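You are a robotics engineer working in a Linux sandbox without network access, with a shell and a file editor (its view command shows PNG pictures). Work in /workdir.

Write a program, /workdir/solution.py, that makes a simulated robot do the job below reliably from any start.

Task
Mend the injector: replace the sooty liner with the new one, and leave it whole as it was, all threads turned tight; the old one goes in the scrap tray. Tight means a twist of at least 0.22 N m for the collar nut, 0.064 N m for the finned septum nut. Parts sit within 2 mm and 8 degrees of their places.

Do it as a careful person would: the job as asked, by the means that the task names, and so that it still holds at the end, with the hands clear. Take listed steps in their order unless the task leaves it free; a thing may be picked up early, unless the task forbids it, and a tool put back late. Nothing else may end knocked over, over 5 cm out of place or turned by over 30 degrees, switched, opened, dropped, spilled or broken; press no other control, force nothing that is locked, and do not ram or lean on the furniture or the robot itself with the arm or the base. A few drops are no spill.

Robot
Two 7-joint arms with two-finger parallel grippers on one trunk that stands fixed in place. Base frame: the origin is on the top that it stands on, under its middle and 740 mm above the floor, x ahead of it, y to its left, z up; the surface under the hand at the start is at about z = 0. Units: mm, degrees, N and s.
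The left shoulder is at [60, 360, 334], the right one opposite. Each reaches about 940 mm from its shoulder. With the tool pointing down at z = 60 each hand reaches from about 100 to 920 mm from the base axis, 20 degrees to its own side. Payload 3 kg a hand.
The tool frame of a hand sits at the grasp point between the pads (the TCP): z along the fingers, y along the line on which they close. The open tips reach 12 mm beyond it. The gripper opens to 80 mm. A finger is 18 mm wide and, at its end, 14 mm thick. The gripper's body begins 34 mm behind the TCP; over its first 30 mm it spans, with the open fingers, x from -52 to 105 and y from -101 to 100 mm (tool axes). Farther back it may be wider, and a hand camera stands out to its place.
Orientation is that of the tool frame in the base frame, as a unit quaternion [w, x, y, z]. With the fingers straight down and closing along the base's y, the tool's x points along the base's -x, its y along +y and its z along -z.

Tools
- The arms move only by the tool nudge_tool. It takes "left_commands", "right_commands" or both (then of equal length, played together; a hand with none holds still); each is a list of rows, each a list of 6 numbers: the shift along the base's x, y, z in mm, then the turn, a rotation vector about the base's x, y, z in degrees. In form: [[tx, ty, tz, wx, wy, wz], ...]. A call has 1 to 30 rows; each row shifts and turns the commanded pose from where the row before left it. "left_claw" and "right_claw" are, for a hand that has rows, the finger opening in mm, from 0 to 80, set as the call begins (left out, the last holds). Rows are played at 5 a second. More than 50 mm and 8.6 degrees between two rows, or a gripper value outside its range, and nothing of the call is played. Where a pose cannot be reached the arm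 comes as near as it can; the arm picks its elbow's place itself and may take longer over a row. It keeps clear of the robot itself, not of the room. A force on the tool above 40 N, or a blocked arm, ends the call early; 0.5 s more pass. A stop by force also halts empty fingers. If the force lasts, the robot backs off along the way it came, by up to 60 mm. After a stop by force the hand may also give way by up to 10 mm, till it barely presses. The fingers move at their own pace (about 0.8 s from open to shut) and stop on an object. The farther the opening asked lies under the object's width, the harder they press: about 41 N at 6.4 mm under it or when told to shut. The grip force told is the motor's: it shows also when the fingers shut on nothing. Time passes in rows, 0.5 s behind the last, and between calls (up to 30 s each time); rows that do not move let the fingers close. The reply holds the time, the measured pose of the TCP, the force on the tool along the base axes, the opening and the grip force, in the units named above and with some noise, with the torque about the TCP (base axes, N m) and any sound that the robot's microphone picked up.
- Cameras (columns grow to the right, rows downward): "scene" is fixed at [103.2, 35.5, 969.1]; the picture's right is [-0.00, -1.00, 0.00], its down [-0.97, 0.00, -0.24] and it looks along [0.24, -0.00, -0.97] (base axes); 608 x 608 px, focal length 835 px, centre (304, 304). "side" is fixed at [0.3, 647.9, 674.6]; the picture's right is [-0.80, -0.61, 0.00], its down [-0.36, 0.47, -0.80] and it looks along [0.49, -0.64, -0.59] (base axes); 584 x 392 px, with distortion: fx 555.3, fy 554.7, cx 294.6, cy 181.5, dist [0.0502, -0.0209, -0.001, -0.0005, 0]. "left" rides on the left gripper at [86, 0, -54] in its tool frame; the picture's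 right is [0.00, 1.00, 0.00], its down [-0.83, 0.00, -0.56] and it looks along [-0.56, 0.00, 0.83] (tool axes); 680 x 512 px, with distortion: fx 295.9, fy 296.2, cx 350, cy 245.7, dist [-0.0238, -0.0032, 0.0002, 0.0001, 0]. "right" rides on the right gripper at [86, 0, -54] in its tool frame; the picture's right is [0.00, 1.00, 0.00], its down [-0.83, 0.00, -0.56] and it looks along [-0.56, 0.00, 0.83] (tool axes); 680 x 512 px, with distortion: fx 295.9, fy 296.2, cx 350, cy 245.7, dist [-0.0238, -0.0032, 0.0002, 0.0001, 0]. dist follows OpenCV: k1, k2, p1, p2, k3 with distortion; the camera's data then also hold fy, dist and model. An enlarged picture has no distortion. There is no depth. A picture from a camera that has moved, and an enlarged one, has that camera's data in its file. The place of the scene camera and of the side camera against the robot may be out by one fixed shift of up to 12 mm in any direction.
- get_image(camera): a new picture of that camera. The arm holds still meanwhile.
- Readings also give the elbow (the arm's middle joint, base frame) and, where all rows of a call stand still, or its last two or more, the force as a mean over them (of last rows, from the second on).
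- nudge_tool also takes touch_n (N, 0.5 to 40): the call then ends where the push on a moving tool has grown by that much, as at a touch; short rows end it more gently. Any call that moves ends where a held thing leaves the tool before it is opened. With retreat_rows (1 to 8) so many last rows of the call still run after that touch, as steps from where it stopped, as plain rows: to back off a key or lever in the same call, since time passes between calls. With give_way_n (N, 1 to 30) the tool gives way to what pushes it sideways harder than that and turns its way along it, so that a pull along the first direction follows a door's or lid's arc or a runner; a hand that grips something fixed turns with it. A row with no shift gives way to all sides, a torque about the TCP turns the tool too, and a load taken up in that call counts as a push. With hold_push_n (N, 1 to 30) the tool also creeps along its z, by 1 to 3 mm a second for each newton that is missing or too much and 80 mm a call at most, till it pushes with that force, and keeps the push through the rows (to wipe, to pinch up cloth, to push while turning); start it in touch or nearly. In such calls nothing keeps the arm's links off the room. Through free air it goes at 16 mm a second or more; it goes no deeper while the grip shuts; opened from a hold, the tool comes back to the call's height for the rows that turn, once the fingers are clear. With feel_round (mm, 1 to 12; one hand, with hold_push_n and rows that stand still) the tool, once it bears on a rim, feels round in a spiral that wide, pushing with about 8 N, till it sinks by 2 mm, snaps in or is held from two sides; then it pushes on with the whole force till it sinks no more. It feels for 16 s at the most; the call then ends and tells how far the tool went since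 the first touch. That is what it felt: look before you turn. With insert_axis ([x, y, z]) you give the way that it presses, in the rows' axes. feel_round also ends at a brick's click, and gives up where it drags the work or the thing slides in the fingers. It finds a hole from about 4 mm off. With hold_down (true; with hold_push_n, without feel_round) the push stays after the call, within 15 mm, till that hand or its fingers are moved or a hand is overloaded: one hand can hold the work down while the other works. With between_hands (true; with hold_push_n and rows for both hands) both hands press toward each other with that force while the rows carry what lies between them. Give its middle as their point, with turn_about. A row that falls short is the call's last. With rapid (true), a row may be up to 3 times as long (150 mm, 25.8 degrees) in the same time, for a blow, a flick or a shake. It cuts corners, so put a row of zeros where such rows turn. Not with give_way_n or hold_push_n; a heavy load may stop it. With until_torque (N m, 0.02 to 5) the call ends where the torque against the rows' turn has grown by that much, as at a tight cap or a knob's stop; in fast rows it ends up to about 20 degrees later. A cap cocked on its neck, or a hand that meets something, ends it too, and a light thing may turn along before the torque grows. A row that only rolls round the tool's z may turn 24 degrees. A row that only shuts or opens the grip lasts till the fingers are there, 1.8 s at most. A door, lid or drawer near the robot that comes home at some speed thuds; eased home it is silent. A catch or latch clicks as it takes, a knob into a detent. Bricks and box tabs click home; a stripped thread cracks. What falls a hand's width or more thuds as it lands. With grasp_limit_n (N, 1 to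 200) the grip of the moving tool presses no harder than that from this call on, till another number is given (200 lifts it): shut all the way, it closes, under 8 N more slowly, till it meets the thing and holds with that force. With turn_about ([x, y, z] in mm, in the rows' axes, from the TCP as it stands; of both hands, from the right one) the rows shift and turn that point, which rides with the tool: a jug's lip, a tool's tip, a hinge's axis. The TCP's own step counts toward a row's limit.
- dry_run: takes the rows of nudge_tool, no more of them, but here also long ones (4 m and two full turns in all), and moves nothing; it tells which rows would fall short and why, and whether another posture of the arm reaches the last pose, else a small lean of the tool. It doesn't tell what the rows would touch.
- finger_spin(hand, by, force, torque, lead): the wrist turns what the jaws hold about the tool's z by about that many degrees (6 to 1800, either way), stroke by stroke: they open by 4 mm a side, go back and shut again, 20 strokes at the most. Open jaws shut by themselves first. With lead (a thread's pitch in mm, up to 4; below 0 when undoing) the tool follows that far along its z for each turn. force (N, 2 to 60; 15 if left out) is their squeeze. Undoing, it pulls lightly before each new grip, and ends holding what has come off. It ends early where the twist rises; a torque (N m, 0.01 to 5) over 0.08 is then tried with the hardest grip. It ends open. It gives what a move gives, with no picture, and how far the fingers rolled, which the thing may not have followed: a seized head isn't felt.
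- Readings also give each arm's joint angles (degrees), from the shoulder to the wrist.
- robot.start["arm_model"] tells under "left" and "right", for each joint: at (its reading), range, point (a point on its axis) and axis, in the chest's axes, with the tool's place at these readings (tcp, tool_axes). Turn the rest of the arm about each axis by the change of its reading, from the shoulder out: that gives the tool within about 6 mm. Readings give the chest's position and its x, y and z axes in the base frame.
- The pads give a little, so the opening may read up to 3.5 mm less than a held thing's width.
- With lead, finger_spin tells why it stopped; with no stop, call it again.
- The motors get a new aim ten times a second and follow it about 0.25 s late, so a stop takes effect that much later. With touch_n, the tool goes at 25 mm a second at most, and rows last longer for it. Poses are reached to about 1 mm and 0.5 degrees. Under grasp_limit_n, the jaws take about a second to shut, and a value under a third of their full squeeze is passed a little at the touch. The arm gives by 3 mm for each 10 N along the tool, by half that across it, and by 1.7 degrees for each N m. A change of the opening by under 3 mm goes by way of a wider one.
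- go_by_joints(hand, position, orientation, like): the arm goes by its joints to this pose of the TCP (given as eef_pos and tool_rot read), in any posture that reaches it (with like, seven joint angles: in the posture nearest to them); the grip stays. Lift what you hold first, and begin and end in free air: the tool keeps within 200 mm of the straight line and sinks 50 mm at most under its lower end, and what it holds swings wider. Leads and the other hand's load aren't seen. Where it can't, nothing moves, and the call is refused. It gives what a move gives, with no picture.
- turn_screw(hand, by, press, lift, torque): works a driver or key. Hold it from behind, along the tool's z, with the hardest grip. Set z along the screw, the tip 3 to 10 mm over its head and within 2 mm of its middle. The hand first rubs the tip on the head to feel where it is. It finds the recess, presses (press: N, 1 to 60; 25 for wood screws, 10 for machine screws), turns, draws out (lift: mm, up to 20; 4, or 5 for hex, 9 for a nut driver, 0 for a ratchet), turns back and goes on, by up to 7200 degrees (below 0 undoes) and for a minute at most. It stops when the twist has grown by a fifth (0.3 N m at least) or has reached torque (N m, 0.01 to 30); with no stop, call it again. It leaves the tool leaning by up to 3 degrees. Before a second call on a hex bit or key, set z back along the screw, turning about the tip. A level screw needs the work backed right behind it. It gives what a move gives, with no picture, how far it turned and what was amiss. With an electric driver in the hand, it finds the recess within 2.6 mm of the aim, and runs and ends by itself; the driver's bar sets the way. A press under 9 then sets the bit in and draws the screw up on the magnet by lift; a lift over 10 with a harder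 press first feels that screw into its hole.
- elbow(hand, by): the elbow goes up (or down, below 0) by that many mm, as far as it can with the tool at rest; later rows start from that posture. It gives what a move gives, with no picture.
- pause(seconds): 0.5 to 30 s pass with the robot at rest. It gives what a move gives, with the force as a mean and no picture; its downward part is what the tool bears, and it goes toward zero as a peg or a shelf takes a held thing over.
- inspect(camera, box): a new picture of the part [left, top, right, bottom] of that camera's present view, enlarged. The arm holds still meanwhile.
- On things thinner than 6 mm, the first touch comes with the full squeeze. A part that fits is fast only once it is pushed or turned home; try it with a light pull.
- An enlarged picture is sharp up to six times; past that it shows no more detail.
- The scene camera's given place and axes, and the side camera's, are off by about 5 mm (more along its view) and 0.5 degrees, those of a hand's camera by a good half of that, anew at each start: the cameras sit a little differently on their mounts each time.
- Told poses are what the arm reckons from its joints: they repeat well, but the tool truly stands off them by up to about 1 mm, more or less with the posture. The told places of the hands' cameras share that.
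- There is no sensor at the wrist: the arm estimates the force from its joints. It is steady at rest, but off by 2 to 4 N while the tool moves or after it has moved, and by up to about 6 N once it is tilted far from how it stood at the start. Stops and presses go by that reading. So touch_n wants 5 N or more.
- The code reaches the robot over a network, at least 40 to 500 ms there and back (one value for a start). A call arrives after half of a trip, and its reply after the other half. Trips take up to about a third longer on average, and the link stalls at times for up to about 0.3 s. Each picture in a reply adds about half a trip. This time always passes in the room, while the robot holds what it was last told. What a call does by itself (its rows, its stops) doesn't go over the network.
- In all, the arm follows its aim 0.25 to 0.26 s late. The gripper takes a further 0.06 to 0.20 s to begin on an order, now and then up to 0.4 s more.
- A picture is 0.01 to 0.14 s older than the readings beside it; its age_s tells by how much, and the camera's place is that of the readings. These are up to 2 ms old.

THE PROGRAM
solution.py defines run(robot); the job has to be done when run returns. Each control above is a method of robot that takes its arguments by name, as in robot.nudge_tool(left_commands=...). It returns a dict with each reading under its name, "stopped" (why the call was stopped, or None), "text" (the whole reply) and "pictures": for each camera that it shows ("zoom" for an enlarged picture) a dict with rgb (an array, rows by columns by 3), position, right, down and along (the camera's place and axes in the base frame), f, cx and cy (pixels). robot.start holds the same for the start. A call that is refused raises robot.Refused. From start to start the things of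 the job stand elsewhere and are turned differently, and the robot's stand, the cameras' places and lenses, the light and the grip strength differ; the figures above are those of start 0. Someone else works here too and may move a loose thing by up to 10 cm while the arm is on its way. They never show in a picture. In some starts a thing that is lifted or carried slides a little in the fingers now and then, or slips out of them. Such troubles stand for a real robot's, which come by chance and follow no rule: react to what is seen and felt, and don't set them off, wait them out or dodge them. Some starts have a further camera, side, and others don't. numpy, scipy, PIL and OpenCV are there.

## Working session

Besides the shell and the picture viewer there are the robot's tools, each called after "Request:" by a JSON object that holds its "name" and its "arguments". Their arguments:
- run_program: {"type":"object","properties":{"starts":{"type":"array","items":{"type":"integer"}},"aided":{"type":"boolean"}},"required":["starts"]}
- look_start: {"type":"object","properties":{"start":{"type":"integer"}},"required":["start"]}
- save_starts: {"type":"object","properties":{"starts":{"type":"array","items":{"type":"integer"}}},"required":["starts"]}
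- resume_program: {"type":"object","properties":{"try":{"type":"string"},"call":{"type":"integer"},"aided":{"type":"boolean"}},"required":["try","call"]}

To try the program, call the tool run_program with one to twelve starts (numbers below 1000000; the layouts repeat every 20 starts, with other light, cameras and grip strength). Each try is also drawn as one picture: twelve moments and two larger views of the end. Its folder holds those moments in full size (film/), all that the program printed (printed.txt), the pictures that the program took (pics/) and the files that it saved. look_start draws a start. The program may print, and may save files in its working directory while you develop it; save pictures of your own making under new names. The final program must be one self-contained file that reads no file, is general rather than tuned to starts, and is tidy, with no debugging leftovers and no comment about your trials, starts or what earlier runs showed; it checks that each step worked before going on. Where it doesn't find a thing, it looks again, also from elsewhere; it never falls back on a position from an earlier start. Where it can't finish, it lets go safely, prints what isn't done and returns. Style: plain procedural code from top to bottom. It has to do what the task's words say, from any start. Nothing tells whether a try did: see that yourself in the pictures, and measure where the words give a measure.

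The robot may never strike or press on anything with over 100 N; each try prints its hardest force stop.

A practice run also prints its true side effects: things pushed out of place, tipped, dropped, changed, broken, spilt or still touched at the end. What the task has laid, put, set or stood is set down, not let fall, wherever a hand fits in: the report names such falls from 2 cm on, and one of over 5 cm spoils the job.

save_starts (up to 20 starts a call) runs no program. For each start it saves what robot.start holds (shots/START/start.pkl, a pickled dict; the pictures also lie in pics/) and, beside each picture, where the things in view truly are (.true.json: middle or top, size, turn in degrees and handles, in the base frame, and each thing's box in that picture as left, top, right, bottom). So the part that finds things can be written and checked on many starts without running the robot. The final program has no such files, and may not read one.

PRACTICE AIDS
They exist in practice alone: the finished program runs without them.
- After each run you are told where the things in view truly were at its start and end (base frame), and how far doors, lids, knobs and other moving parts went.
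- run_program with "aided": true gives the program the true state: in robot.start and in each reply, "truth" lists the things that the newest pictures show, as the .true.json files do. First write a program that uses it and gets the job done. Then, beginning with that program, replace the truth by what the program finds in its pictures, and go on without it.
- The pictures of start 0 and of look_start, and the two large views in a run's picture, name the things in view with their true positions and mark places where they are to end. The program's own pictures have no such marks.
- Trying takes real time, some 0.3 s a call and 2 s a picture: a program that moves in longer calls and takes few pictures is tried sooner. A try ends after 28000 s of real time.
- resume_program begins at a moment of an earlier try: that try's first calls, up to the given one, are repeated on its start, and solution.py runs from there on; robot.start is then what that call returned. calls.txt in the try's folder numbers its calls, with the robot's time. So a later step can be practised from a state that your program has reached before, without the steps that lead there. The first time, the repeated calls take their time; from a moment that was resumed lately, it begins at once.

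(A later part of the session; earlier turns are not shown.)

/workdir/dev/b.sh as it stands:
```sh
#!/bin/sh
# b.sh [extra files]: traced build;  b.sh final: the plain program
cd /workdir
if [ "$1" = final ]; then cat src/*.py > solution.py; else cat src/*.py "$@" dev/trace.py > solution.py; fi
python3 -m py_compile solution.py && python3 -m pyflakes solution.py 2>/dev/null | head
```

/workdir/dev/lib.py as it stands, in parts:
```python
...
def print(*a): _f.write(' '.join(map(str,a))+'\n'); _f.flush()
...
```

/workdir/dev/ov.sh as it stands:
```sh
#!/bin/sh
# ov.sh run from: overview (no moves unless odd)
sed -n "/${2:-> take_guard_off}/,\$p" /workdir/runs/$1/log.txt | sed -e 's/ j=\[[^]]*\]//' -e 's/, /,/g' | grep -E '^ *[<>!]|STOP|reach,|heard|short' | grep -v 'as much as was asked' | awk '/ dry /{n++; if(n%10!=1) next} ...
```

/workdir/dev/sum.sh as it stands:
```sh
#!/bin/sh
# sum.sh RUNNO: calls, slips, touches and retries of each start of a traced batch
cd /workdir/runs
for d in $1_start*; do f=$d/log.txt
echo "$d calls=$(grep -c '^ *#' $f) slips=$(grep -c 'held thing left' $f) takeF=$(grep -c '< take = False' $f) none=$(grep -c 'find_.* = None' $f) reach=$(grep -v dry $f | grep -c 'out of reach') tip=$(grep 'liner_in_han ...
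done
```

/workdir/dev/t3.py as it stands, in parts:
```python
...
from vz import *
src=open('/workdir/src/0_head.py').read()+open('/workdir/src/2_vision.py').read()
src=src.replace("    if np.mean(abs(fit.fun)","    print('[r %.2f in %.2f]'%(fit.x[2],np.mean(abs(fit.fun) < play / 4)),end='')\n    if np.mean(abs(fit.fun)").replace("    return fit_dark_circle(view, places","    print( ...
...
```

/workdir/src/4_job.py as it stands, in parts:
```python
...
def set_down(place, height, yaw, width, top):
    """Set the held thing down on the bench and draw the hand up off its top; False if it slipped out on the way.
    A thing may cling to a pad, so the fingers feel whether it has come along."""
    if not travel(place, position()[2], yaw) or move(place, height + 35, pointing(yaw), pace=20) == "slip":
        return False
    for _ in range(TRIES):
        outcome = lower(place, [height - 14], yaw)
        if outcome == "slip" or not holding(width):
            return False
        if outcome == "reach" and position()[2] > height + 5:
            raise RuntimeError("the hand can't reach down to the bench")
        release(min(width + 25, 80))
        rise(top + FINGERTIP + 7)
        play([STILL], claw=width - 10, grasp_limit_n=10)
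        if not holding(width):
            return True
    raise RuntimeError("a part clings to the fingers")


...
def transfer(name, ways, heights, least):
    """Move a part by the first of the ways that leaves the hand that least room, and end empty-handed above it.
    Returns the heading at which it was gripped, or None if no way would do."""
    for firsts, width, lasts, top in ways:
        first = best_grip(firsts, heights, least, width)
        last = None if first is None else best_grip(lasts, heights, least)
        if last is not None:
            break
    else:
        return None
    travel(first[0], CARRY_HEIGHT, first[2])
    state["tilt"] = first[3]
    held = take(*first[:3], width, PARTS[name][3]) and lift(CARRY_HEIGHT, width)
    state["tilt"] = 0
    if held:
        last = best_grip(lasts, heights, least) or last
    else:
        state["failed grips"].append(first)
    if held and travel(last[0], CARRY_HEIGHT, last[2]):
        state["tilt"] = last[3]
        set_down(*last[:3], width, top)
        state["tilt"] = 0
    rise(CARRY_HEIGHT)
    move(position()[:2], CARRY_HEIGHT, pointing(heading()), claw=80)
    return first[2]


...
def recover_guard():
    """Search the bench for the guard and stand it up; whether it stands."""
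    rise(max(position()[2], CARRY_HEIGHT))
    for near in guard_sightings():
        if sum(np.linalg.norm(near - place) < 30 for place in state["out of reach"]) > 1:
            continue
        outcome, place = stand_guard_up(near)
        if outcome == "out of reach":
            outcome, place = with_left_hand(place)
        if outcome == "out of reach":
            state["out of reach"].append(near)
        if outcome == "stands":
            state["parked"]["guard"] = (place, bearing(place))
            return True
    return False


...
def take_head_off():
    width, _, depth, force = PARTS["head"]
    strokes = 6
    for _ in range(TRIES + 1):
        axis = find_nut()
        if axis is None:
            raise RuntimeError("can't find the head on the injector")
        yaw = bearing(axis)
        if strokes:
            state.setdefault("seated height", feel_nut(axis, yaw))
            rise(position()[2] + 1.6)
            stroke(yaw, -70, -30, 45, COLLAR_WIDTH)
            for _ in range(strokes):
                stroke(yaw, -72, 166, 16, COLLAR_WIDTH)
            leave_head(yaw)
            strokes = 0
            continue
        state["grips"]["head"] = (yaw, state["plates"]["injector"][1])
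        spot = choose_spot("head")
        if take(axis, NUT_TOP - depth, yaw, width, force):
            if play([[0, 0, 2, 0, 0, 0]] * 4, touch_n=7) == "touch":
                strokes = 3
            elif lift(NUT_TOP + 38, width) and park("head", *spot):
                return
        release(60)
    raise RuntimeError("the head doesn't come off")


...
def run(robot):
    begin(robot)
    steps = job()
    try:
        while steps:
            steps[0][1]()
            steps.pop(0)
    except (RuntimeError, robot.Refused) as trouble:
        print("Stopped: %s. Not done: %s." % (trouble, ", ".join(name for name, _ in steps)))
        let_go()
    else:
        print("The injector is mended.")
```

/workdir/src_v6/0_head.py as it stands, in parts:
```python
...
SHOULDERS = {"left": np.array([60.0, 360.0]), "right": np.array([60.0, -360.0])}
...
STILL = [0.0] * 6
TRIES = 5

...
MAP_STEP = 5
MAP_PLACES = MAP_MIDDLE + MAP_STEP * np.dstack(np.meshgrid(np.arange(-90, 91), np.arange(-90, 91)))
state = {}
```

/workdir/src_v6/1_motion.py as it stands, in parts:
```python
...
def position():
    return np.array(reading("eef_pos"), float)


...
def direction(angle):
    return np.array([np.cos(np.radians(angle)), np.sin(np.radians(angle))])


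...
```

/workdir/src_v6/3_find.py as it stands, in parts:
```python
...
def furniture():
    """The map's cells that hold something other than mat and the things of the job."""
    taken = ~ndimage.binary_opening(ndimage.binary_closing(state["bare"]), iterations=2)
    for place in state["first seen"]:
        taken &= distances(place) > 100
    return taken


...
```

```bash
cd /workdir && cat > dev/x11.py <<'E'

import random
def off(place,least=40):
    gap=MAP_STEP*ndimage.distance_transform_edt(~furniture())
    for _ in range(200):
        p=place+random.uniform(least,100)*direction(random.uniform(0,360))
        c=np.rint((p-MAP_PLACES[0,0])/MAP_STEP).astype(int)
        if gap[c[1],c[0]]>70 and np.linalg.norm(p)>190 and min(np.linalg.norm(p-s) for s in SHOULDERS.values())>240: 
            print('shift',np.round(p-place)); return p
    return place
def sh(name):
    def f():
        random.seed(int(state['reading']['left_eef_pos'][0]*100+position()[1]*10+position()[0]*1000))
        if name=='head':
            p,y=state['parked'][name]; state['parked'][name]=(off(p),y)
        else:
            p,a=state['plates'][name]; state['plates'][name]=(off(p),a)
    return ('shift '+name,f)
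_job0=job
def job():
    J=_job0()
    return J[:2]+[sh('injector')]+J[2:3]+[sh('tray')]+J[3:4]+[sh('stand')]+J[4:5]+[sh('head')]+J[5:]
E
dev/b.sh dev/x11.py; echo ok
```

```text
ok
```

Request:
{"name": "run_program", "arguments": {"starts": [740,741,743,744,746,747,751,752,753,755,756,759], "aided": true}}

```text
start 740: the program ran to its end; ended at 649 s after 419 calls; force stops 0; side effects: none; picture: runs/056_start740/film.png
truly, at the start (base frame, mm): injector base middle [385.0, 111.0, 42.0], turned -110.0 degrees; liner middle [348.0, 290.0, 47.0], turned -90.0 degrees; injector head middle [385.0, 111.0, 102.0], turned -110.0 degrees; collar nut middle [385.0, 111.0, 83.0], turned -110.0 degrees; finned septum nut middle [385.0, 111.0, 123.0], turned -110.0 degrees; heat guard middle [385.0, 111.0, 77.0], turned -110.0 degrees; scrap tray top [327.0, -129.0, 4.0], turned -74.0 degrees; purple glove carton middle [630.0, -285.0, 35.0], turned -96.0 degrees; injector leaflet middle [601.0, 98.0, 133.0], turned -83.0 degrees; new liner stand middle [340.0, 290.0, 21.0], turned -90.0 degrees; green wipes box middle [630.0, 485.0, 40.0], turned -82.0 degrees
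truly, at the end (base frame, mm): injector base middle [385.0, 111.0, 42.0], turned -110.0 degrees; liner middle [385.0, 111.0, 61.0], turned -102.0 degrees; injector head middle [386.0, 112.0, 102.0], turned -112.0 degrees; collar nut middle [385.0, 111.0, 83.0], turned -101.0 degrees; finned septum nut middle [386.0, 112.0, 123.0], turned -112.0 degrees; heat guard middle [385.0, 111.0, 77.0], turned 133.0 degrees; sooty liner middle [327.0, -127.0, 8.0], turned -154.0 degrees; scrap tray top [328.0, -131.0, 4.0], turned -74.0 degrees; green wipes box middle [630.0, 485.0, 40.0], turned -82.0 degrees
shift [-52.  64.]
shift [-65.  -5.]
shift [-17.  59.]
shift [-32.  27.]
The injector is mended.

start 741: the program ran to its end; ended at 400 s after 253 calls; force stops 0; side effects: none; picture: runs/056_start741/film.png
truly, at the start (base frame, mm): injector base middle [240.0, 44.0, 42.0], turned -70.0 degrees; liner middle [332.0, 220.0, 47.0], turned -88.0 degrees; finned septum nut middle [240.0, 44.0, 123.0], turned -70.0 degrees; heat guard middle [240.0, 44.0, 77.0], turned -70.0 degrees; scrap tray top [322.0, -175.0, 4.0], turned -122.0 degrees; purple glove carton middle [630.0, -335.0, 35.0], turned -96.0 degrees; injector leaflet middle [593.0, 50.0, 133.0], turned -101.0 degrees; green wipes box middle [630.0, 435.0, 40.0], turned -82.0 degrees; scrap tray middle [322.0, -175.0, 11.0], turned -122.0 degrees
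truly, at the end (base frame, mm): injector base middle [240.0, 43.0, 42.0], turned -71.0 degrees; liner middle [240.0, 43.0, 61.0], turned -87.0 degrees; collar nut middle [240.0, 43.0, 83.0], turned -47.0 degrees; finned septum nut middle [240.0, 43.0, 123.0], turned -72.0 degrees; heat guard middle [240.0, 43.0, 77.0], turned -71.0 degrees; sooty liner middle [327.0, -177.0, 8.0], turned -35.0 degrees; scrap tray top [320.0, -178.0, 4.0], turned -122.0 degrees; purple glove carton middle [630.0, -335.0, 35.0], turned -96.0 degrees; green wipes box middle [630.0, 435.0, 40.0], turned -82.0 degrees
shift [97. 21.]
shift [-56.   6.]
shift [-22. -58.]
shift [-43.  25.]
The injector is mended.

start 743: the program ran to its end; ended at 386 s after 253 calls; force stops 0; side effects: none; picture: runs/056_start743/film.png
truly, at the start (base frame, mm): injector base middle [334.0, 61.0, 42.0], turned -94.0 degrees; liner middle [229.0, 225.0, 47.0], turned -90.0 degrees; collar nut middle [334.0, 61.0, 83.0], turned -94.0 degrees; finned septum nut middle [334.0, 61.0, 123.0], turned -94.0 degrees; heat guard middle [334.0, 61.0, 77.0], turned -94.0 degrees; scrap tray top [239.0, -138.0, 4.0], turned -121.0 degrees; green wipes box middle [530.0, 435.0, 40.0], turned -82.0 degrees; injector leaflet middle [520.0, 3.0, 133.0], turned -86.0 degrees; purple glove carton middle [530.0, -335.0, 35.0], turned -96.0 degrees
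truly, at the end (base frame, mm): injector base middle [334.0, 60.0, 42.0], turned -95.0 degrees; liner middle [334.0, 60.0, 61.0], turned -109.0 degrees; collar nut middle [334.0, 60.0, 83.0], turned -84.0 degrees; finned septum nut middle [334.0, 60.0, 123.0], turned -96.0 degrees; heat guard middle [334.0, 60.0, 77.0], turned -94.0 degrees; sooty liner middle [240.0, -135.0, 8.0], turned -35.0 degrees; scrap tray top [235.0, -144.0, 4.0], turned -121.0 degrees; green wipes box middle [530.0, 435.0, 40.0], turned -82.0 degrees; purple glove carton middle [530.0, -335.0, 35.0], turned -96.0 degrees
shift [-39.  28.]
shift [ 8. 77.]
shift [ 40. -14.]
shift [-37.  40.]
The injector is mended.

start 744: the program ran to its end; ended at 392 s after 265 calls; force stops 0; side effects: none; picture: runs/056_start744/film.png
truly, at the start (base frame, mm): injector base middle [350.0, -13.0, 42.0], turned -65.0 degrees; liner middle [288.0, 182.0, 47.0], turned -89.0 degrees; collar nut middle [350.0, -13.0, 83.0], turned -65.0 degrees; finned septum nut middle [350.0, -13.0, 123.0], turned -65.0 degrees; heat guard middle [350.0, -13.0, 77.0], turned -65.0 degrees; scrap tray top [269.0, -203.0, 4.0], turned -96.0 degrees; injector leaflet middle [569.0, 13.0, 133.0], turned -93.0 degrees; green wipes box middle [580.0, 385.0, 40.0], turned -82.0 degrees; purple glove carton middle [580.0, -385.0, 35.0], turned -96.0 degrees; new liner stand middle [280.0, 182.0, 21.0], turned -89.0 degrees; scrap tray middle [269.0, -203.0, 11.0], turned -96.0 degrees
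truly, at the end (base frame, mm): injector base middle [350.0, -15.0, 42.0], turned -65.0 degrees; liner middle [350.0, -15.0, 61.0], turned -105.0 degrees; collar nut middle [350.0, -15.0, 83.0], turned -65.0 degrees; finned septum nut middle [350.0, -15.0, 123.0], turned -66.0 degrees; heat guard middle [350.0, -15.0, 77.0], turned -61.0 degrees; sooty liner middle [269.0, -204.0, 8.0], turned -6.0 degrees; scrap tray top [268.0, -205.0, 4.0], turned -96.0 degrees; centrifuge stop key middle [452.0, 804.0, 166.0], slid to -0.0 (shut 0.0, open 2.0); purple glove carton middle [580.0, -385.0, 35.0], turned -96.0 degrees; green wipes box middle [580.0, 385.0, 40.0], turned -82.0 degrees; centrifuge start key middle [452.0, 844.0, 166.0], slid to -0.0 (shut 0.0, open 2.0)
truly, parts that move: centrifuge stop key slides from 0 (shut) to 2 (open) mm: -0 at the start, -0 to -0 on the way, -0 at the end; centrifuge start key slides from 0 (shut) to 2 (open) mm: -0 at the start, -0 to -0 on the way, -0 at the end
shift [-15.  74.]
shift [ 25. -66.]
shift [-59. -11.]
shift [-28. -81.]
The injector is mended.

start 746: the program ran to its end; ended at 404 s after 254 calls; force stops 0; side effects: none; picture: runs/056_start746/film.png
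truly, at the start (base frame, mm): injector base middle [248.0, 70.0, 42.0], turned -128.0 degrees; liner middle [198.0, 240.0, 47.0], turned -90.0 degrees; collar nut middle [248.0, 70.0, 83.0], turned -128.0 degrees; finned septum nut middle [248.0, 70.0, 123.0], turned -128.0 degrees; heat guard middle [248.0, 70.0, 77.0], turned -128.0 degrees; scrap tray top [203.0, -150.0, 4.0], turned -86.0 degrees; injector leaflet middle [464.0, 57.0, 133.0], turned -87.0 degrees; purple glove carton middle [480.0, -335.0, 35.0], turned -96.0 degrees; green wipes box middle [480.0, 435.0, 40.0], turned -82.0 degrees; scrap tray middle [203.0, -150.0, 11.0], turned -86.0 degrees
truly, at the end (base frame, mm): injector base middle [248.0, 70.0, 42.0], turned -128.0 degrees; liner middle [249.0, 69.0, 61.0], turned -127.0 degrees; collar nut middle [248.0, 70.0, 83.0], turned -107.0 degrees; finned septum nut middle [249.0, 69.0, 123.0], turned -129.0 degrees; heat guard middle [248.0, 70.0, 77.0], turned -128.0 degrees; sooty liner middle [204.0, -151.0, 8.0], turned -147.0 degrees; scrap tray top [204.0, -151.0, 4.0], turned -85.0 degrees; green wipes box middle [480.0, 435.0, 40.0], turned -82.0 degrees; purple glove carton middle [480.0, -335.0, 35.0], turned -96.0 degrees
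shift [ 35. -78.]
shift [41. 44.]
shift [93. 16.]
shift [-62. -31.]
The injector is mended.

start 747: the program ran to its end; ended at 367 s after 253 calls; force stops 0; side effects: none; picture: runs/056_start747/film.png
truly, at the start (base frame, mm): injector base middle [327.0, 115.0, 42.0], turned -118.0 degrees; liner middle [304.0, 278.0, 47.0], turned -88.0 degrees; collar nut middle [327.0, 115.0, 83.0], turned -118.0 degrees; finned septum nut middle [327.0, 115.0, 123.0], turned -118.0 degrees; heat guard middle [327.0, 115.0, 77.0], turned -118.0 degrees; scrap tray top [287.0, -90.0, 4.0], turned -80.0 degrees; injector leaflet middle [555.0, 99.0, 133.0], turned -95.0 degrees; purple glove carton middle [580.0, -285.0, 35.0], turned -96.0 degrees; green wipes box middle [580.0, 485.0, 40.0], turned -82.0 degrees; scrap tray middle [287.0, -90.0, 11.0], turned -80.0 degrees
truly, at the end (base frame, mm): injector base middle [327.0, 115.0, 42.0], turned -118.0 degrees; liner middle [328.0, 115.0, 61.0], turned -96.0 degrees; collar nut middle [327.0, 115.0, 83.0], turned -117.0 degrees; finned septum nut middle [328.0, 115.0, 123.0], turned -119.0 degrees; heat guard middle [327.0, 115.0, 77.0], turned -119.0 degrees; sooty liner middle [290.0, -87.0, 8.0], turned -167.0 degrees; scrap tray top [288.0, -93.0, 4.0], turned -80.0 degrees; green wipes box middle [580.0, 485.0, 40.0], turned -82.0 degrees; purple glove carton middle [580.0, -285.0, 35.0], turned -96.0 degrees
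shift [41. -7.]
shift [-53.  69.]
shift [ 42. -33.]
shift [-69.  10.]
The injector is mended.

start 751: the program ran to its end; ended at 441 s after 256 calls; force stops 0; side effects: none; picture: runs/056_start751/film.png
truly, at the start (base frame, mm): injector base middle [198.0, -42.0, 42.0], turned -123.0 degrees; liner middle [234.0, 130.0, 47.0], turned -91.0 degrees; collar nut middle [198.0, -42.0, 83.0], turned -123.0 degrees; finned septum nut middle [198.0, -42.0, 123.0], turned -123.0 degrees; heat guard middle [198.0, -42.0, 77.0], turned -123.0 degrees; scrap tray top [234.0, -248.0, 4.0], turned -79.0 degrees; injector leaflet middle [502.0, -107.0, 133.0], turned -84.0 degrees; purple glove carton middle [530.0, -435.0, 35.0], turned -96.0 degrees; scrap tray middle [234.0, -248.0, 11.0], turned -79.0 degrees
truly, at the end (base frame, mm): injector base middle [198.0, -44.0, 42.0], turned -124.0 degrees; liner middle [198.0, -44.0, 61.0], turned -97.0 degrees; collar nut middle [198.0, -44.0, 83.0], turned -116.0 degrees; finned septum nut middle [198.0, -44.0, 123.0], turned -125.0 degrees; heat guard middle [198.0, -44.0, 77.0], turned -122.0 degrees; sooty liner middle [234.0, -250.0, 8.0], turned -180.0 degrees; scrap tray top [234.0, -249.0, 4.0], turned -79.0 degrees; purple glove carton middle [530.0, -435.0, 35.0], turned -96.0 degrees; green wipes box middle [530.0, 335.0, 40.0], turned -82.0 degrees
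shift [22. 53.]
shift [50. 22.]
shift [10. 66.]
shift [-30. -41.]
The injector is mended.

start 752: the program ran to its end; ended at 473 s after 253 calls; force stops 0; side effects: none; picture: runs/056_start752/film.png
truly, at the start (base frame, mm): injector base middle [341.0, -44.0, 42.0], turned -97.0 degrees; liner middle [301.0, 110.0, 47.0], turned -89.0 degrees; collar nut middle [341.0, -44.0, 83.0], turned -97.0 degrees; finned septum nut middle [341.0, -44.0, 123.0], turned -97.0 degrees; heat guard middle [341.0, -44.0, 77.0], turned -97.0 degrees; scrap tray top [305.0, -269.0, 4.0], turned -81.0 degrees; purple glove carton middle [580.0, -435.0, 35.0], turned -96.0 degrees; injector leaflet middle [570.0, -113.0, 133.0], turned -93.0 degrees; green wipes box middle [580.0, 335.0, 40.0], turned -82.0 degrees; scrap tray middle [305.0, -269.0, 11.0], turned -81.0 degrees
truly, at the end (base frame, mm): injector base middle [341.0, -44.0, 42.0], turned -97.0 degrees; liner middle [341.0, -44.0, 61.0], turned -104.0 degrees; collar nut middle [341.0, -44.0, 83.0], turned -91.0 degrees; finned septum nut middle [341.0, -45.0, 123.0], turned -98.0 degrees; heat guard middle [341.0, -44.0, 77.0], turned -97.0 degrees; sooty liner middle [306.0, -269.0, 8.0], turned 6.0 degrees; scrap tray top [306.0, -270.0, 4.0], turned -81.0 degrees; purple glove carton middle [580.0, -435.0, 35.0], turned -96.0 degrees; green wipes box middle [580.0, 335.0, 40.0], turned -82.0 degrees
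shift [40. -9.]
shift [35. 57.]
shift [ 50. -31.]
shift [-47.  65.]
The injector is mended.

start 753: the program ran to its end; ended at 409 s after 255 calls; force stops 0; side effects: none; picture: runs/056_start753/film.png
truly, at the start (base frame, mm): injector base middle [206.0, -20.0, 42.0], turned -105.0 degrees; liner middle [248.0, 140.0, 47.0], turned -90.0 degrees; collar nut middle [206.0, -20.0, 83.0], turned -105.0 degrees; finned septum nut middle [206.0, -20.0, 123.0], turned -105.0 degrees; heat guard middle [206.0, -20.0, 77.0], turned -105.0 degrees; scrap tray top [249.0, -274.0, 4.0], turned -104.0 degrees; purple glove carton middle [530.0, -435.0, 35.0], turned -96.0 degrees; injector leaflet middle [493.0, -63.0, 133.0], turned -88.0 degrees; scrap tray middle [249.0, -274.0, 11.0], turned -104.0 degrees; green wipes box middle [530.0, 335.0, 40.0], turned -82.0 degrees
truly, at the end (base frame, mm): injector base middle [206.0, -20.0, 42.0], turned -105.0 degrees; liner middle [206.0, -21.0, 61.0], turned -132.0 degrees; collar nut middle [206.0, -20.0, 83.0], turned -102.0 degrees; finned septum nut middle [205.0, -20.0, 123.0], turned -106.0 degrees; heat guard middle [206.0, -20.0, 77.0], turned -105.0 degrees; sooty liner middle [248.0, -273.0, 8.0], turned -24.0 degrees; scrap tray top [248.0, -276.0, 4.0], turned -104.0 degrees; purple glove carton middle [530.0, -435.0, 35.0], turned -96.0 degrees; green wipes box middle [530.0, 335.0, 40.0], turned -82.0 degrees
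shift [-24. -51.]
shift [ 75. -61.]
shift [-51. -78.]
shift [-31. -39.]
The injector is mended.

start 755: the program ran to its end; ended at 432 s after 253 calls; force stops 0; side effects: none; picture: runs/056_start755/film.png
truly, at the start (base frame, mm): injector base middle [323.0, -70.0, 42.0], turned -99.0 degrees; liner middle [288.0, 123.0, 47.0], turned -79.0 degrees; collar nut middle [323.0, -70.0, 83.0], turned -99.0 degrees; finned septum nut middle [323.0, -70.0, 123.0], turned -99.0 degrees; heat guard middle [323.0, -70.0, 77.0], turned -99.0 degrees; scrap tray top [291.0, -289.0, 4.0], turned -73.0 degrees; injector leaflet middle [560.0, -93.0, 133.0], turned -94.0 degrees; purple glove carton middle [580.0, -435.0, 35.0], turned -96.0 degrees; green wipes box middle [580.0, 335.0, 40.0], turned -82.0 degrees; scrap tray middle [291.0, -289.0, 11.0], turned -73.0 degrees; new liner stand middle [280.0, 122.0, 21.0], turned -79.0 degrees
truly, at the end (base frame, mm): injector base middle [323.0, -70.0, 42.0], turned -99.0 degrees; liner middle [323.0, -70.0, 61.0], turned -98.0 degrees; collar nut middle [323.0, -70.0, 83.0], turned -92.0 degrees; finned septum nut middle [322.0, -70.0, 123.0], turned -99.0 degrees; heat guard middle [323.0, -70.0, 77.0], turned -99.0 degrees; sooty liner middle [290.0, -289.0, 8.0], turned -5.0 degrees; scrap tray top [292.0, -291.0, 4.0], turned -73.0 degrees; purple glove carton middle [580.0, -435.0, 35.0], turned -96.0 degrees; green wipes box middle [580.0, 335.0, 40.0], turned -82.0 degrees
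shift [-46. -31.]
shift [ 42. -81.]
shift [ 33. -74.]
shift [-13.  58.]
The injector is mended.

start 756: the program ran to its end; ended at 500 s after 284 calls; force stops 0; side effects: none; picture: runs/056_start756/film.png
truly, at the start (base frame, mm): injector base middle [181.0, 70.0, 42.0], turned -95.0 degrees; liner middle [148.0, 222.0, 47.0], turned -103.0 degrees; collar nut middle [181.0, 70.0, 83.0], turned -95.0 degrees; finned septum nut middle [181.0, 70.0, 123.0], turned -95.0 degrees; heat guard middle [181.0, 70.0, 77.0], turned -95.0 degrees; scrap tray top [127.0, -110.0, 4.0], turned -88.0 degrees; green wipes box middle [430.0, 435.0, 40.0], turned -82.0 degrees; injector leaflet middle [405.0, 26.0, 133.0], turned -94.0 degrees
truly, at the end (base frame, mm): injector base middle [181.0, 69.0, 42.0], turned -96.0 degrees; collar nut middle [181.0, 69.0, 83.0], turned -103.0 degrees; finned septum nut middle [181.0, 69.0, 123.0], turned -98.0 degrees; heat guard middle [181.0, 69.0, 77.0], turned -95.0 degrees; sooty liner middle [127.0, -106.0, 8.0], turned -9.0 degrees; scrap tray top [127.0, -113.0, 4.0], turned -88.0 degrees; green wipes box middle [430.0, 435.0, 40.0], turned -82.0 degrees; purple glove carton middle [430.0, -335.0, 35.0], turned -96.0 degrees
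shift [45. 18.]
shift [70.  2.]
shift [ 33. -92.]
shift [-7. 43.]
The injector is mended.

start 759: the program ran to its end; ended at 472 s after 253 calls; force stops 0; side effects: none; picture: runs/056_start759/film.png
truly, at the start (base frame, mm): injector base middle [380.0, 42.0, 42.0], turned -94.0 degrees; liner middle [331.0, 214.0, 47.0], turned -89.0 degrees; injector head middle [380.0, 42.0, 102.0], turned -94.0 degrees; collar nut middle [380.0, 42.0, 83.0], turned -94.0 degrees; finned septum nut middle [380.0, 42.0, 123.0], turned -94.0 degrees; heat guard middle [380.0, 42.0, 77.0], turned -94.0 degrees; scrap tray top [305.0, -124.0, 4.0], turned -109.0 degrees; injector leaflet middle [600.0, 63.0, 133.0], turned -84.0 degrees; new liner stand middle [323.0, 214.0, 21.0], turned -89.0 degrees; purple glove carton middle [630.0, -335.0, 35.0], turned -96.0 degrees; green wipes box middle [630.0, 435.0, 40.0], turned -82.0 degrees; scrap tray middle [305.0, -124.0, 11.0], turned -109.0 degrees
truly, at the end (base frame, mm): injector base middle [380.0, 42.0, 42.0], turned -94.0 degrees; injector head middle [380.0, 42.0, 102.0], turned -95.0 degrees; collar nut middle [380.0, 42.0, 83.0], turned -89.0 degrees; finned septum nut middle [380.0, 42.0, 123.0], turned -95.0 degrees; heat guard middle [380.0, 42.0, 77.0], turned -95.0 degrees; sooty liner middle [307.0, -122.0, 8.0], turned -22.0 degrees; scrap tray top [305.0, -127.0, 4.0], turned -109.0 degrees; purple glove carton middle [630.0, -335.0, 35.0], turned -96.0 degrees; green wipes box middle [630.0, 435.0, 40.0], turned -82.0 degrees
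shift [-9. 43.]
shift [39. 73.]
shift [-53. -14.]
shift [-73.  40.]
The injector is mended.
```

```bash
cd /workdir; dev/sum.sh 056; N=130 dev/ov.sh 056_start740 | grep -v "best_grip\|stroke" | awk '/> fit_guard/,0' | cut -c1-150 | head -90
```

```text
056_start740 calls=419 slips=2 takeF=2 none=24 reach=5 tip=[-0.5,-0.65,76.64]  rod=0.31  spun=TT feel=96.80 96.80  The injector is mended.
056_start741 calls=253 slips=0 takeF=0 none=0 reach=0 tip=[-0.74,0.25,77.43]  rod=0.26  spun=TT feel=96.70 96.80  The injector is mended.
056_start743 calls=253 slips=0 takeF=0 none=0 reach=0 tip=[0.28,0.4,76.99]  rod=0.30  spun=TT feel=96.50 96.60  The injector is mended.
056_start744 calls=265 slips=1 takeF=0 none=0 reach=0 tip=[-0.56,-0.05,78.08]  rod=0.31  spun=TT feel=96.80 96.70  The injector is mended.
056_start746 calls=254 slips=0 takeF=0 none=0 reach=0 tip=[-0.9,0.4,77.56]  rod=0.21  spun=TT feel=97.10 97.10  The injector is mended.
056_start747 calls=253 slips=0 takeF=0 none=0 reach=0 tip=[-0.16,-0.2,76.6]  rod=0.25  spun=TT feel=96.80 96.60  The injector is mended.
056_start751 calls=256 slips=0 takeF=0 none=0 reach=0 tip=[-0.63,-0.2,76.09]  rod=0.28  spun=TT feel=97.30 97.40  The injector is mended.
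056_start752 calls=253 slips=0 takeF=0 none=0 reach=0 tip=[0.25,0.7,76.87]  rod=0.30  spun=TT feel=96.90 97.00  The injector is mended.
056_start753 calls=255 slips=0 takeF=0 none=0 reach=0 tip=[1.27,0.1,78.23]  rod=0.32  spun=TT feel=96.90 97.00  The injector is mended.
056_start755 calls=253 slips=0 takeF=0 none=0 reach=0 tip=[0.2,1.0,76.95]  rod=0.25  spun=TT feel=96.90 97.00  The injector is mended.
056_start756 calls=284 slips=0 takeF=1 none=0 reach=0 tip=[-0.29,-0.5,77.43]  rod=0.25  spun=TT feel=96.50 96.50  The injector is mended.
056_start759 calls=253 slips=0 takeF=0 none=0 reach=0 tip=[0.82,0.4,77.03]  rod=0.31  spun=TT feel=96.90 96.60  The injector is mended.
> fit_guard
 > fetch guard 216
  > find_parked guard
   < find_opening view guard [249.6,90.4] 74 130 = [251.03,90.05]
   < find_opening view guard [251.03,90.05] 74 25 = [251.22,89.93]
  < find_parked = [251.22,89.93]
  > choose_approach [251.22,89.93] 64 139.20 67.11 arr (0)
  < choose_approach = (67.11,0)
  > take [251.22,89.93] 64 67.11 50 25
  < take = True
  #234 t=379.4 r [0.0,0.0,152.0,0.0] -> p=[250.9,90.4,193.1] y=66.7 F=[-1.3,0.7,0.0] Tz=0.03 o=3.6 g=0.0 STOP:row 11 (right hand): the held thing left
 < fetch = False
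 < find_plate view injector [386.31,110.47] 150 = ([386.31,110.47],69.00)
 < find_opening view nut [386.31,110.47] 131 15 = [386.22,111.64]
 < guard_shows view [386.22,111.64] = False
 > fetch guard 216
  > find_parked guard
   < find_opening view guard [251.22,89.93] 74 130 = [254.14,88.8]
   < find_opening view guard [254.14,88.8] 74 25 = [254.0,88.79]
  < find_parked = [254.0,88.79]
  > choose_approach [254.0,88.79] 64 139.20 67.11 arr (0)
  < choose_approach = (67.11,0)
```

```bash
cd /workdir && diff -r src_v6 src; grep -n "out of reach" runs/056_start756/log.txt | grep -v dry | cut -c1-220 | head; grep -n "held thing left" runs/056_start7{40,44,56}/log.txt | cut -c1-200
```

```text
diff -r src_v6/4_job.py src/4_job.py
312c312,314
<     if not held:
---
>     if held:
>         last = best_grip(lasts, heights, least) or last
>     else:
314c316
<     elif travel(last[0], CARRY_HEIGHT, last[2]):
---
>     if held and travel(last[0], CARRY_HEIGHT, last[2]):
392a395,396
>         if sum(np.linalg.norm(near - place) < 30 for place in state["out of reach"]) > 1:
>             continue
395a400,401
>         if outcome == "out of reach":
>             state["out of reach"].append(near)
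743c749,750
<                   "plates": {}, "parked": {}, "grips": {}, "failed grips": [], "tilt": 0, "stand top": STAND_LINER_TOP,
---
>                   "plates": {}, "parked": {}, "grips": {}, "failed grips": [], "out of reach": [],
>                   "tilt": 0, "stand top": STAND_LINER_TOP,
runs/056_start740/log.txt:364:  #234 t=379.4 r [0.0, 0.0, 152.0, 0.0] -> p=[250.9, 90.4, 193.1] y=66.7 j=[48, 2, 19, 139, -1, 38, 1] F=[-1.3, 0.7, 0.0] Tz=0.03 o=3.6 g=0.0 STOP:row 11 (right hand): th
runs/056_start740/log.txt:394:  #251 t=399.1 r [0.0, 0.0, 152.5, 0.0] -> p=[253.3, 89.0, 161.4] y=67.0 j=[45, 7, 21, 140, -4, 34, 3] F=[-2.3, -0.5, 1.1] Tz=0.07 o=4.4 g=0.0 STOP:row 9 (right hand): th
runs/056_start744/log.txt:56: #33 t=35.0 r [0.0, 0.0, 103.0, 0.0] -> p=[350.5, -14.8, 207.1] y=50.1 j=[23, -6, 28, 146, 4, 40, -3] F=[-0.2, 0.6, 0.6] Tz=-0.1 o=16.5 g=0.1 STOP:row 7 (right hand): the 
```

```bash
cd /workdir && sed -n '394,$p' runs/056_start740/log.txt | grep -v "best_grip\|every row\|pic[0-9]" | sed 's/j=\[[^]]*\]//; s/F=\[[^]]*\] Tz=\S*//; s/, /,/g' | cut -c1-170 | grep -v "find_opening.*None" | grep -v "^ *#.*g=[0-9.]* *$" | head -130
```

```text
  #251 t=399.1 r [0.0,0.0,152.5,0.0] -> p=[253.3,89.0,161.4] y=67.0   o=4.4 g=0.0 STOP:row 9 (right hand): the held thing left the tool; the commanded pose is now the 
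 < fetch = False
 < find_plate view injector [386.31,110.47] 150 = ([386.31,110.47],69.00)
 < find_opening view nut [386.31,110.47] 131 15 = [386.4,111.4]
 < guard_shows view [386.4,111.4] = False
 > fetch guard 216
  > find_parked guard
  > recover_guard
   > stand_guard_up [254.0,88.79]
    < find_plate view guard [254.0,88.79] 100 = ([205.0,101.79],166.00)
    > examine_guard [205.0,101.79]
     < find_plate view guard [205.0,101.79] 35 = ([193.0,102.79],166.00)
     < find_plate view guard [205.0,101.79] 35 = ([208.0,99.79],166.00)
     < find_plate view guard [205.0,101.79] 35 = ([203.0,102.79],166.00)
    < examine_guard = [205.98,99.97,24.9,166.12,-0.82]
    > right_guard [205.98,99.97,24.9,166.12,-0.82] False
     > transfer guard (((([183.66,105.49],28.57,166.12,40.82)),50,(([272.0,110.0],65,0,-35),([270.39,116.0],65,30,-35),([266.0,120.39],65,60,-35),([260.0,122.0],65,90,-35
     > transfer guard (((([183.66,105.49],28.57,166.12,40.82)),50,(([272.0,110.0],65,0,-35),([270.39,116.0],65,30,-35),([266.0,120.39],65,60,-35),([260.0,122.0],65,90,-35
     #277 dry right hand would fall short: row 4 (row 4: joint 1,7 at its end (1 is at the shoulder); short by 152.0 mm and 0.0 degrees; another posture of the arm
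     #278 dry right hand would fall short: row 4 (row 4: joint 1,7 at its end (1 is at the shoulder); short by 129.0 mm and 0.0 degrees; another posture of the arm
     #280 dry right hand would fall short: row 4 (row 4: joint 1,7 at its end (1 is at the shoulder); short by 152.0 mm and 0.0 degrees; another posture of the arm
     #281 dry right hand would fall short: row 4 (row 4: joint 1,7 at its end (1 is at the shoulder); short by 129.0 mm and 0.0 degrees; another posture of the arm
     #293 dry right hand would fall short: row 4 (row 4: joint 1,7 at its end (1 is at the shoulder); short by 117.0 mm and 0.0 degrees; another posture of the arm
     #295 dry right hand would fall short: row 4 (row 4: joint 1,7 at its end (1 is at the shoulder); short by 117.0 mm and 0.0 degrees; another posture of the arm
     #296 dry right hand would fall short: row 4 (row 4: joint 1,7 at its end (1 is at the shoulder); short by 98.0 mm and 0.0 degrees; another posture of the arm 
     > transfer guard (((([205.98,99.97],28.90,166.12,0.82)),50,(([260.0,110.0],29.00,210.00,0.00),([230.0,30.0],29.00,60.00,0.00),([230.0,30.0],29.00,300.00,0.00),([260.
      > take [205.98,99.97] 28.90 166.12 50 25
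      < take = True
      > set_down [260.0,110.0] 29.00 210.00 50 50
       #312 t=458.9 r [-0.2,-0.2,-50.0,0.1]{'touch_n': 6} -> p=[260.1,110.1,29.8] y=-150.2   o=49.4 g=23.7 STOP:row 10 (right hand): the force on the tool changed by as m
      < set_down = True
     < transfer = 166.12
    < right_guard = True
    < find_plate view guard [259.9,110.6] 100 = ([265.9,109.6],30.00)
    > examine_guard [265.9,109.6]
     < find_plate view guard [265.9,109.6] 35 = ([259.9,106.6],30.00)
     < find_plate view guard [265.9,109.6] 35 = ([266.9,108.6],29.00)
     < find_plate view guard [265.9,109.6] 35 = ([264.9,109.6],29.00)
    < examine_guard = [262.94,107.63,24.46,210.23,-0.01]
    > right_guard [262.94,107.63,24.46,210.23,-0.01] False
     > transfer guard (((([243.07,96.05],28.45,210.23,40.01)),50,(([272.0,110.0],65,0,-35),([270.39,116.0],65,30,-35),([266.0,120.39],65,60,-35),([260.0,122.0],65,90,-35)
      > take [243.07,96.05] 28.45 210.23 50 25
       #332 t=498.1 r [-0.0,0.1,-34.2,-0.0]{'touch_n': 6} -> p=[243.2,95.6,48.5] y=-149.6   o=70.1 g=0.0 STOP:row 6 (right hand): the force on the tool changed by as much
      < take = False
     < transfer = 210.23
    < right_guard = True
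    < find_plate view guard [243.0,94.8] 100 = ([218.0,73.8],34.00)
    > examine_guard [218.0,73.8]
     < find_plate view guard [218.0,73.8] 35 = ([206.0,66.8],33.00)
     < find_plate view guard [218.0,73.8] 35 = ([219.0,72.8],34.00)
     < find_plate view guard [218.0,73.8] 35 = ([216.0,73.8],34.00)
    < examine_guard = [216.28,72.47,24.51,213.61,-0.89]
    > right_guard [216.28,72.47,24.51,213.61,-0.89] False
     > transfer guard (((([197.13,59.74],28.15,213.61,40.89)),50,(([272.0,110.0],65,0,-35),([270.39,116.0],65,30,-35),([266.0,120.39],65,60,-35),([260.0,122.0],65,90,-35)
      > take [197.13,59.74] 28.15 213.61 50 25
       #350 t=534.7 r [0.1,-0.1,-34.1,-0.0]{'touch_n': 6} -> p=[197.0,60.5,51.6] y=-146.1   o=69.7 g=0.0  ["right hand out of reach,approached as far as the arm can: row 
       #351 t=535.9 r [0,0,0,0]{'hand': 'right','by': 200} -> p=[196.9,60.4,51.7] y=-146.1   o=69.7 g=0.0  ['right hand out of reach,approached as far as the arm can: row
       #352 t=536.8 r [0.2,-0.7,-17.6,-0.0]{'touch_n': 6} -> p=[196.9,60.7,50.7] y=-146.1   o=69.7 g=0.0  ["right hand out of reach,approached as far as the arm can: row 
       #353 t=537.9 r [0,0,0,0]{'hand': 'right','by': -120} -> p=[197.0,60.6,50.6] y=-146.1   o=69.7 g=0.1  ['right hand out of reach,approached as far as the arm can: ro
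       #354 t=538.8 r [0.1,-0.9,-16.5,-0.0]{'touch_n': 6} -> p=[196.9,60.6,50.7] y=-146.1   o=69.7 g=0.1  ["right hand out of reach,approached as far as the arm can: row 
      < take = False
     < transfer = 213.61
    < right_guard = True
    < find_plate view guard [195.9,60.1] 100 = ([219.9,76.1],34.00)
    > examine_guard [219.9,76.1]
     < find_plate view guard [219.9,76.1] 35 = ([215.9,73.1],34.00)
     < find_plate view guard [219.9,76.1] 35 = ([221.9,75.1],34.00)
     < find_plate view guard [219.9,76.1] 35 = ([219.9,76.1],34.00)
    < examine_guard = [216.37,72.64,24.34,213.57,-0.72]
    > right_guard [216.37,72.64,24.34,213.57,-0.72] False
     > transfer guard (((([197.21,59.92],28.05,213.57,40.72)),50,(([272.0,110.0],65,0,-35),([270.39,116.0],65,30,-35),([266.0,120.39],65,60,-35),([260.0,122.0],65,90,-35)
      > take [197.21,59.92] 28.05 393.57 50 25
      < take = True
      > set_down [270.39,116.0] 65 210 50 74
       #381 t=591.5 r [0.2,0.3,-48.5,-0.1]{'touch_n': 6} -> p=[270.4,116.3,64.7] y=-150.1   o=50.0 g=24.0 STOP:row 9 (right hand): the force on the tool changed by as muc
      < set_down = True
     < transfer = 393.57
    < right_guard = True
    < find_opening view guard [270.5,116.2] 74 90 = [262.39,113.28]
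   < stand_guard_up = (stands,[262.39,113.28])
  < recover_guard = True
  > find_parked guard
   < find_opening view guard [262.39,113.28] 74 130 = [262.21,113.52]
   < find_opening view guard [262.21,113.52] 74 25 = [262.34,113.25]
  < find_parked = [262.34,113.25]
  > choose_approach [262.34,113.25] 64 138.00 66.85 arr (0)
  < choose_approach = (41.85,0)
  > take [262.34,113.25] 64 41.85 50 25
  < take = True
 < fetch = True
 > put_guard_on
  < find_plate view injector [386.31,110.47] 150 = ([386.31,113.47],69.00)
  < find_opening view nut [386.31,113.47] 131 15 = [386.21,111.34]
  > enter [386.21,111.34] 30.36 195 10
  < enter = True
  #408 t=633.9 r [0.0,0.0,-86.7,0.0]{'touch_n': 14} -> p=[385.2,111.3,104.7] y=30.4   o=49.6 g=23.9 STOP:row 22 (right hand): the force on the tool changed by as much as 
 < find_plate view injector [386.31,113.47] 150 = ([385.31,111.47],69.00)
 < find_opening view nut [385.31,111.47] 131 15 = [386.42,111.51]
 < guard_shows view [386.42,111.51] = True
 #417 t=644.7 r [0.0,0.0,-11.0,0.0]{'touch_n': 16} -> p=[386.6,112.2,126.5] y=55.0   o=37.4 g=0.1 STOP:row 8 (right hand): the force on the tool changed by as much as was
```

```bash
cd /workdir && grep -B14 -A3 "< take = False" runs/056_start756/log.txt | sed 's/j=\[[^]]*\]//; s/, /,/g' | cut -c1-190
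```

```text
   #239 t=425.6 r [-0.4,-1.3,-26.1,-0.1] -> p=[277.4,196.0,139.0] y=20.3  F=[0.7,-2.6,3.5] Tz=-0.09 o=79.8 g=0.0  
   #240 pic37 right [179,90,525,350]
   < find_opening view guard [259.29,189.07] 74 25 = [259.28,189.08]
  < find_parked = [259.28,189.08]
  > choose_approach [259.28,189.08] 64 139.00 20.02 arr (0)
   #241 dry every row is in reach
  < choose_approach = (20.02,0)
  > take [259.28,189.08] 64 20.02 50 25
   #242 t=428.4 r [-18.1,-6.9,0.0,-0.3]{'claw': 70} -> p=[259.5,189.1,138.9] y=19.9  F=[0.2,-0.9,2.2] Tz=-0.11 o=70.5 g=0.0  
   #243 t=432.2 r [-0.2,-0.0,-68.9,0.1]{'touch_n': 6} -> p=[259.4,189.3,69.6] y=19.9  F=[1.1,-0.8,0.5] Tz=-0.12 o=70.5 g=0.0  
   #244 t=433.3 r [-0.1,-0.2,-3.6,0.1]{'touch_n': 6} -> p=[259.6,188.6,67.0] y=19.9  F=[0.4,-1.3,0.2] Tz=-0.11 o=70.5 g=0.2  
   #245 t=434.5 r [-0.3,0.5,-3.0,0.1]{'touch_n': 6} -> p=[259.4,189.5,64.1] y=19.9  F=[1.6,-0.8,-0.5] Tz=0.03 o=70.5 g=0.2  
   #246 t=437.4 r [0.0,0.0,0.0,0.0]{'grasp_limit_n': 25,'claw': 0} -> p=[259.4,189.4,64.1] y=19.9  F=[1.3,-1.0,-0.8] Tz=0.02 o=0.0 g=0.1  
   #247 t=439.1 r [0.0,0.0,0.0,0.0]{'claw': 70} -> p=[259.4,189.4,64.0] y=19.9  F=[1.4,-0.9,-1.2] Tz=0.03 o=69.7 g=0.1  
  < take = False
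 < fetch = False
 #248 t=440.5 r [0.0,0.0,0.0,0.0]{'claw': 80} -> p=[259.4,189.4,64.0] y=19.9  F=[1.4,-0.8,-1.0] Tz=0.03 o=79.8 g=0.0  
 #249 t=442.2 r [0.0,0.0,127.0,0.0] -> p=[259.3,188.9,191.0] y=19.9  F=[1.0,0.0,2.4] Tz=-0.1 o=79.8 g=0.1  
```

```bash
cd /workdir && python3 - <<'E'
def sub(p,old,new):
    s=open(p).read(); assert s.count(old)==1,(p,old); open(p,'w').write(s.replace(old,new))
sub('src/0_head.py','TRIES = 5','TRIES = 8')
sub('src/4_job.py','for _ in range(TRIES + 1):','for _ in range(TRIES):')
sub('src/4_job.py','except (RuntimeError, robot.Refused) as trouble:','except Exception as trouble:')
sub('src/4_job.py','''    """Search the bench for the guard and stand it up; whether it stands."""''',
'''    """Search the bench for the guard and stand it up; whether it stands.
    A place where both hands have twice failed to get at it is passed over."""''')
sub('src/4_job.py','''    """Move a part by the first of the ways that leaves the hand that least room, and end empty-handed above it.
    Returns the heading''','''    """Move a part by the first of the ways that leaves the hand that least room, and end empty-handed above it.
    The reach depends on the arm's posture, so the end of the way is chosen again once the part is lifted.
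    Returns the heading''')
E
dev/b.sh final; wc -l solution.py; awk 'length>120' solution.py | wc -l; grep -n "open(\|pickle\|truth\|trace\|_N\b\|random" solution.py; grep -n "print(" solution.py; grep -n "^ *#" solution.py | cut -c1-140; cp solution.py final_v1.py
```

```text
1502 solution.py
0
831:            move_into_the_open(name, place)
1040:def move_into_the_open(name, place):
1499:        print("Stopped: %s. Not done: %s." % (trouble, ", ".join(name for name, _ in steps)))
1502:        print("The injector is mended.")
13:# The robot.
23:# Points on the hand, in its own axes: the bar that carries the fingers, the camera's spine across it, and the wrist.
31:# Heights on the whole injector.
38:# The nuts: the twists (N m) at which they are tight, the collar's width, and the keys' play to either side.
43:# The liner: its size, the middle of its band below its top, and its top while in the stand.
50:# Parts that wait on the bench: width, height of the top there, grip below the top, grip force.
52:# Rings round the guard's axis, which runs along x from its foot to its chamfered top.
55:# Grips that stand a lying guard up: the hand's heading counted from the guard's top, its tilt before and after.
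57:# The room asked for the hand at a stray part, beside and above other things: ample first, then less and less.
60:# Tints relative to the mat's: red, blue, tolerance, and for some the greatest lightness.
64:# What shows as a rectangle from above: length, width, height, colour, least score.
68:# Dark openings: radius, rings (inner radius, outer radius, weight), least score.
73:# The map of the bench.
81:# ---------------------------------------------------------------- moving
248:# ---------------------------------------------------------------- reading pictures
489:# ---------------------------------------------------------------- looking and planning
717:# ---------------------------------------------------------------- handling the parts
916:# ---------------------------------------------------------------- getting a fallen or displaced part back
1134:# ---------------------------------------------------------------- the steps of the job
```

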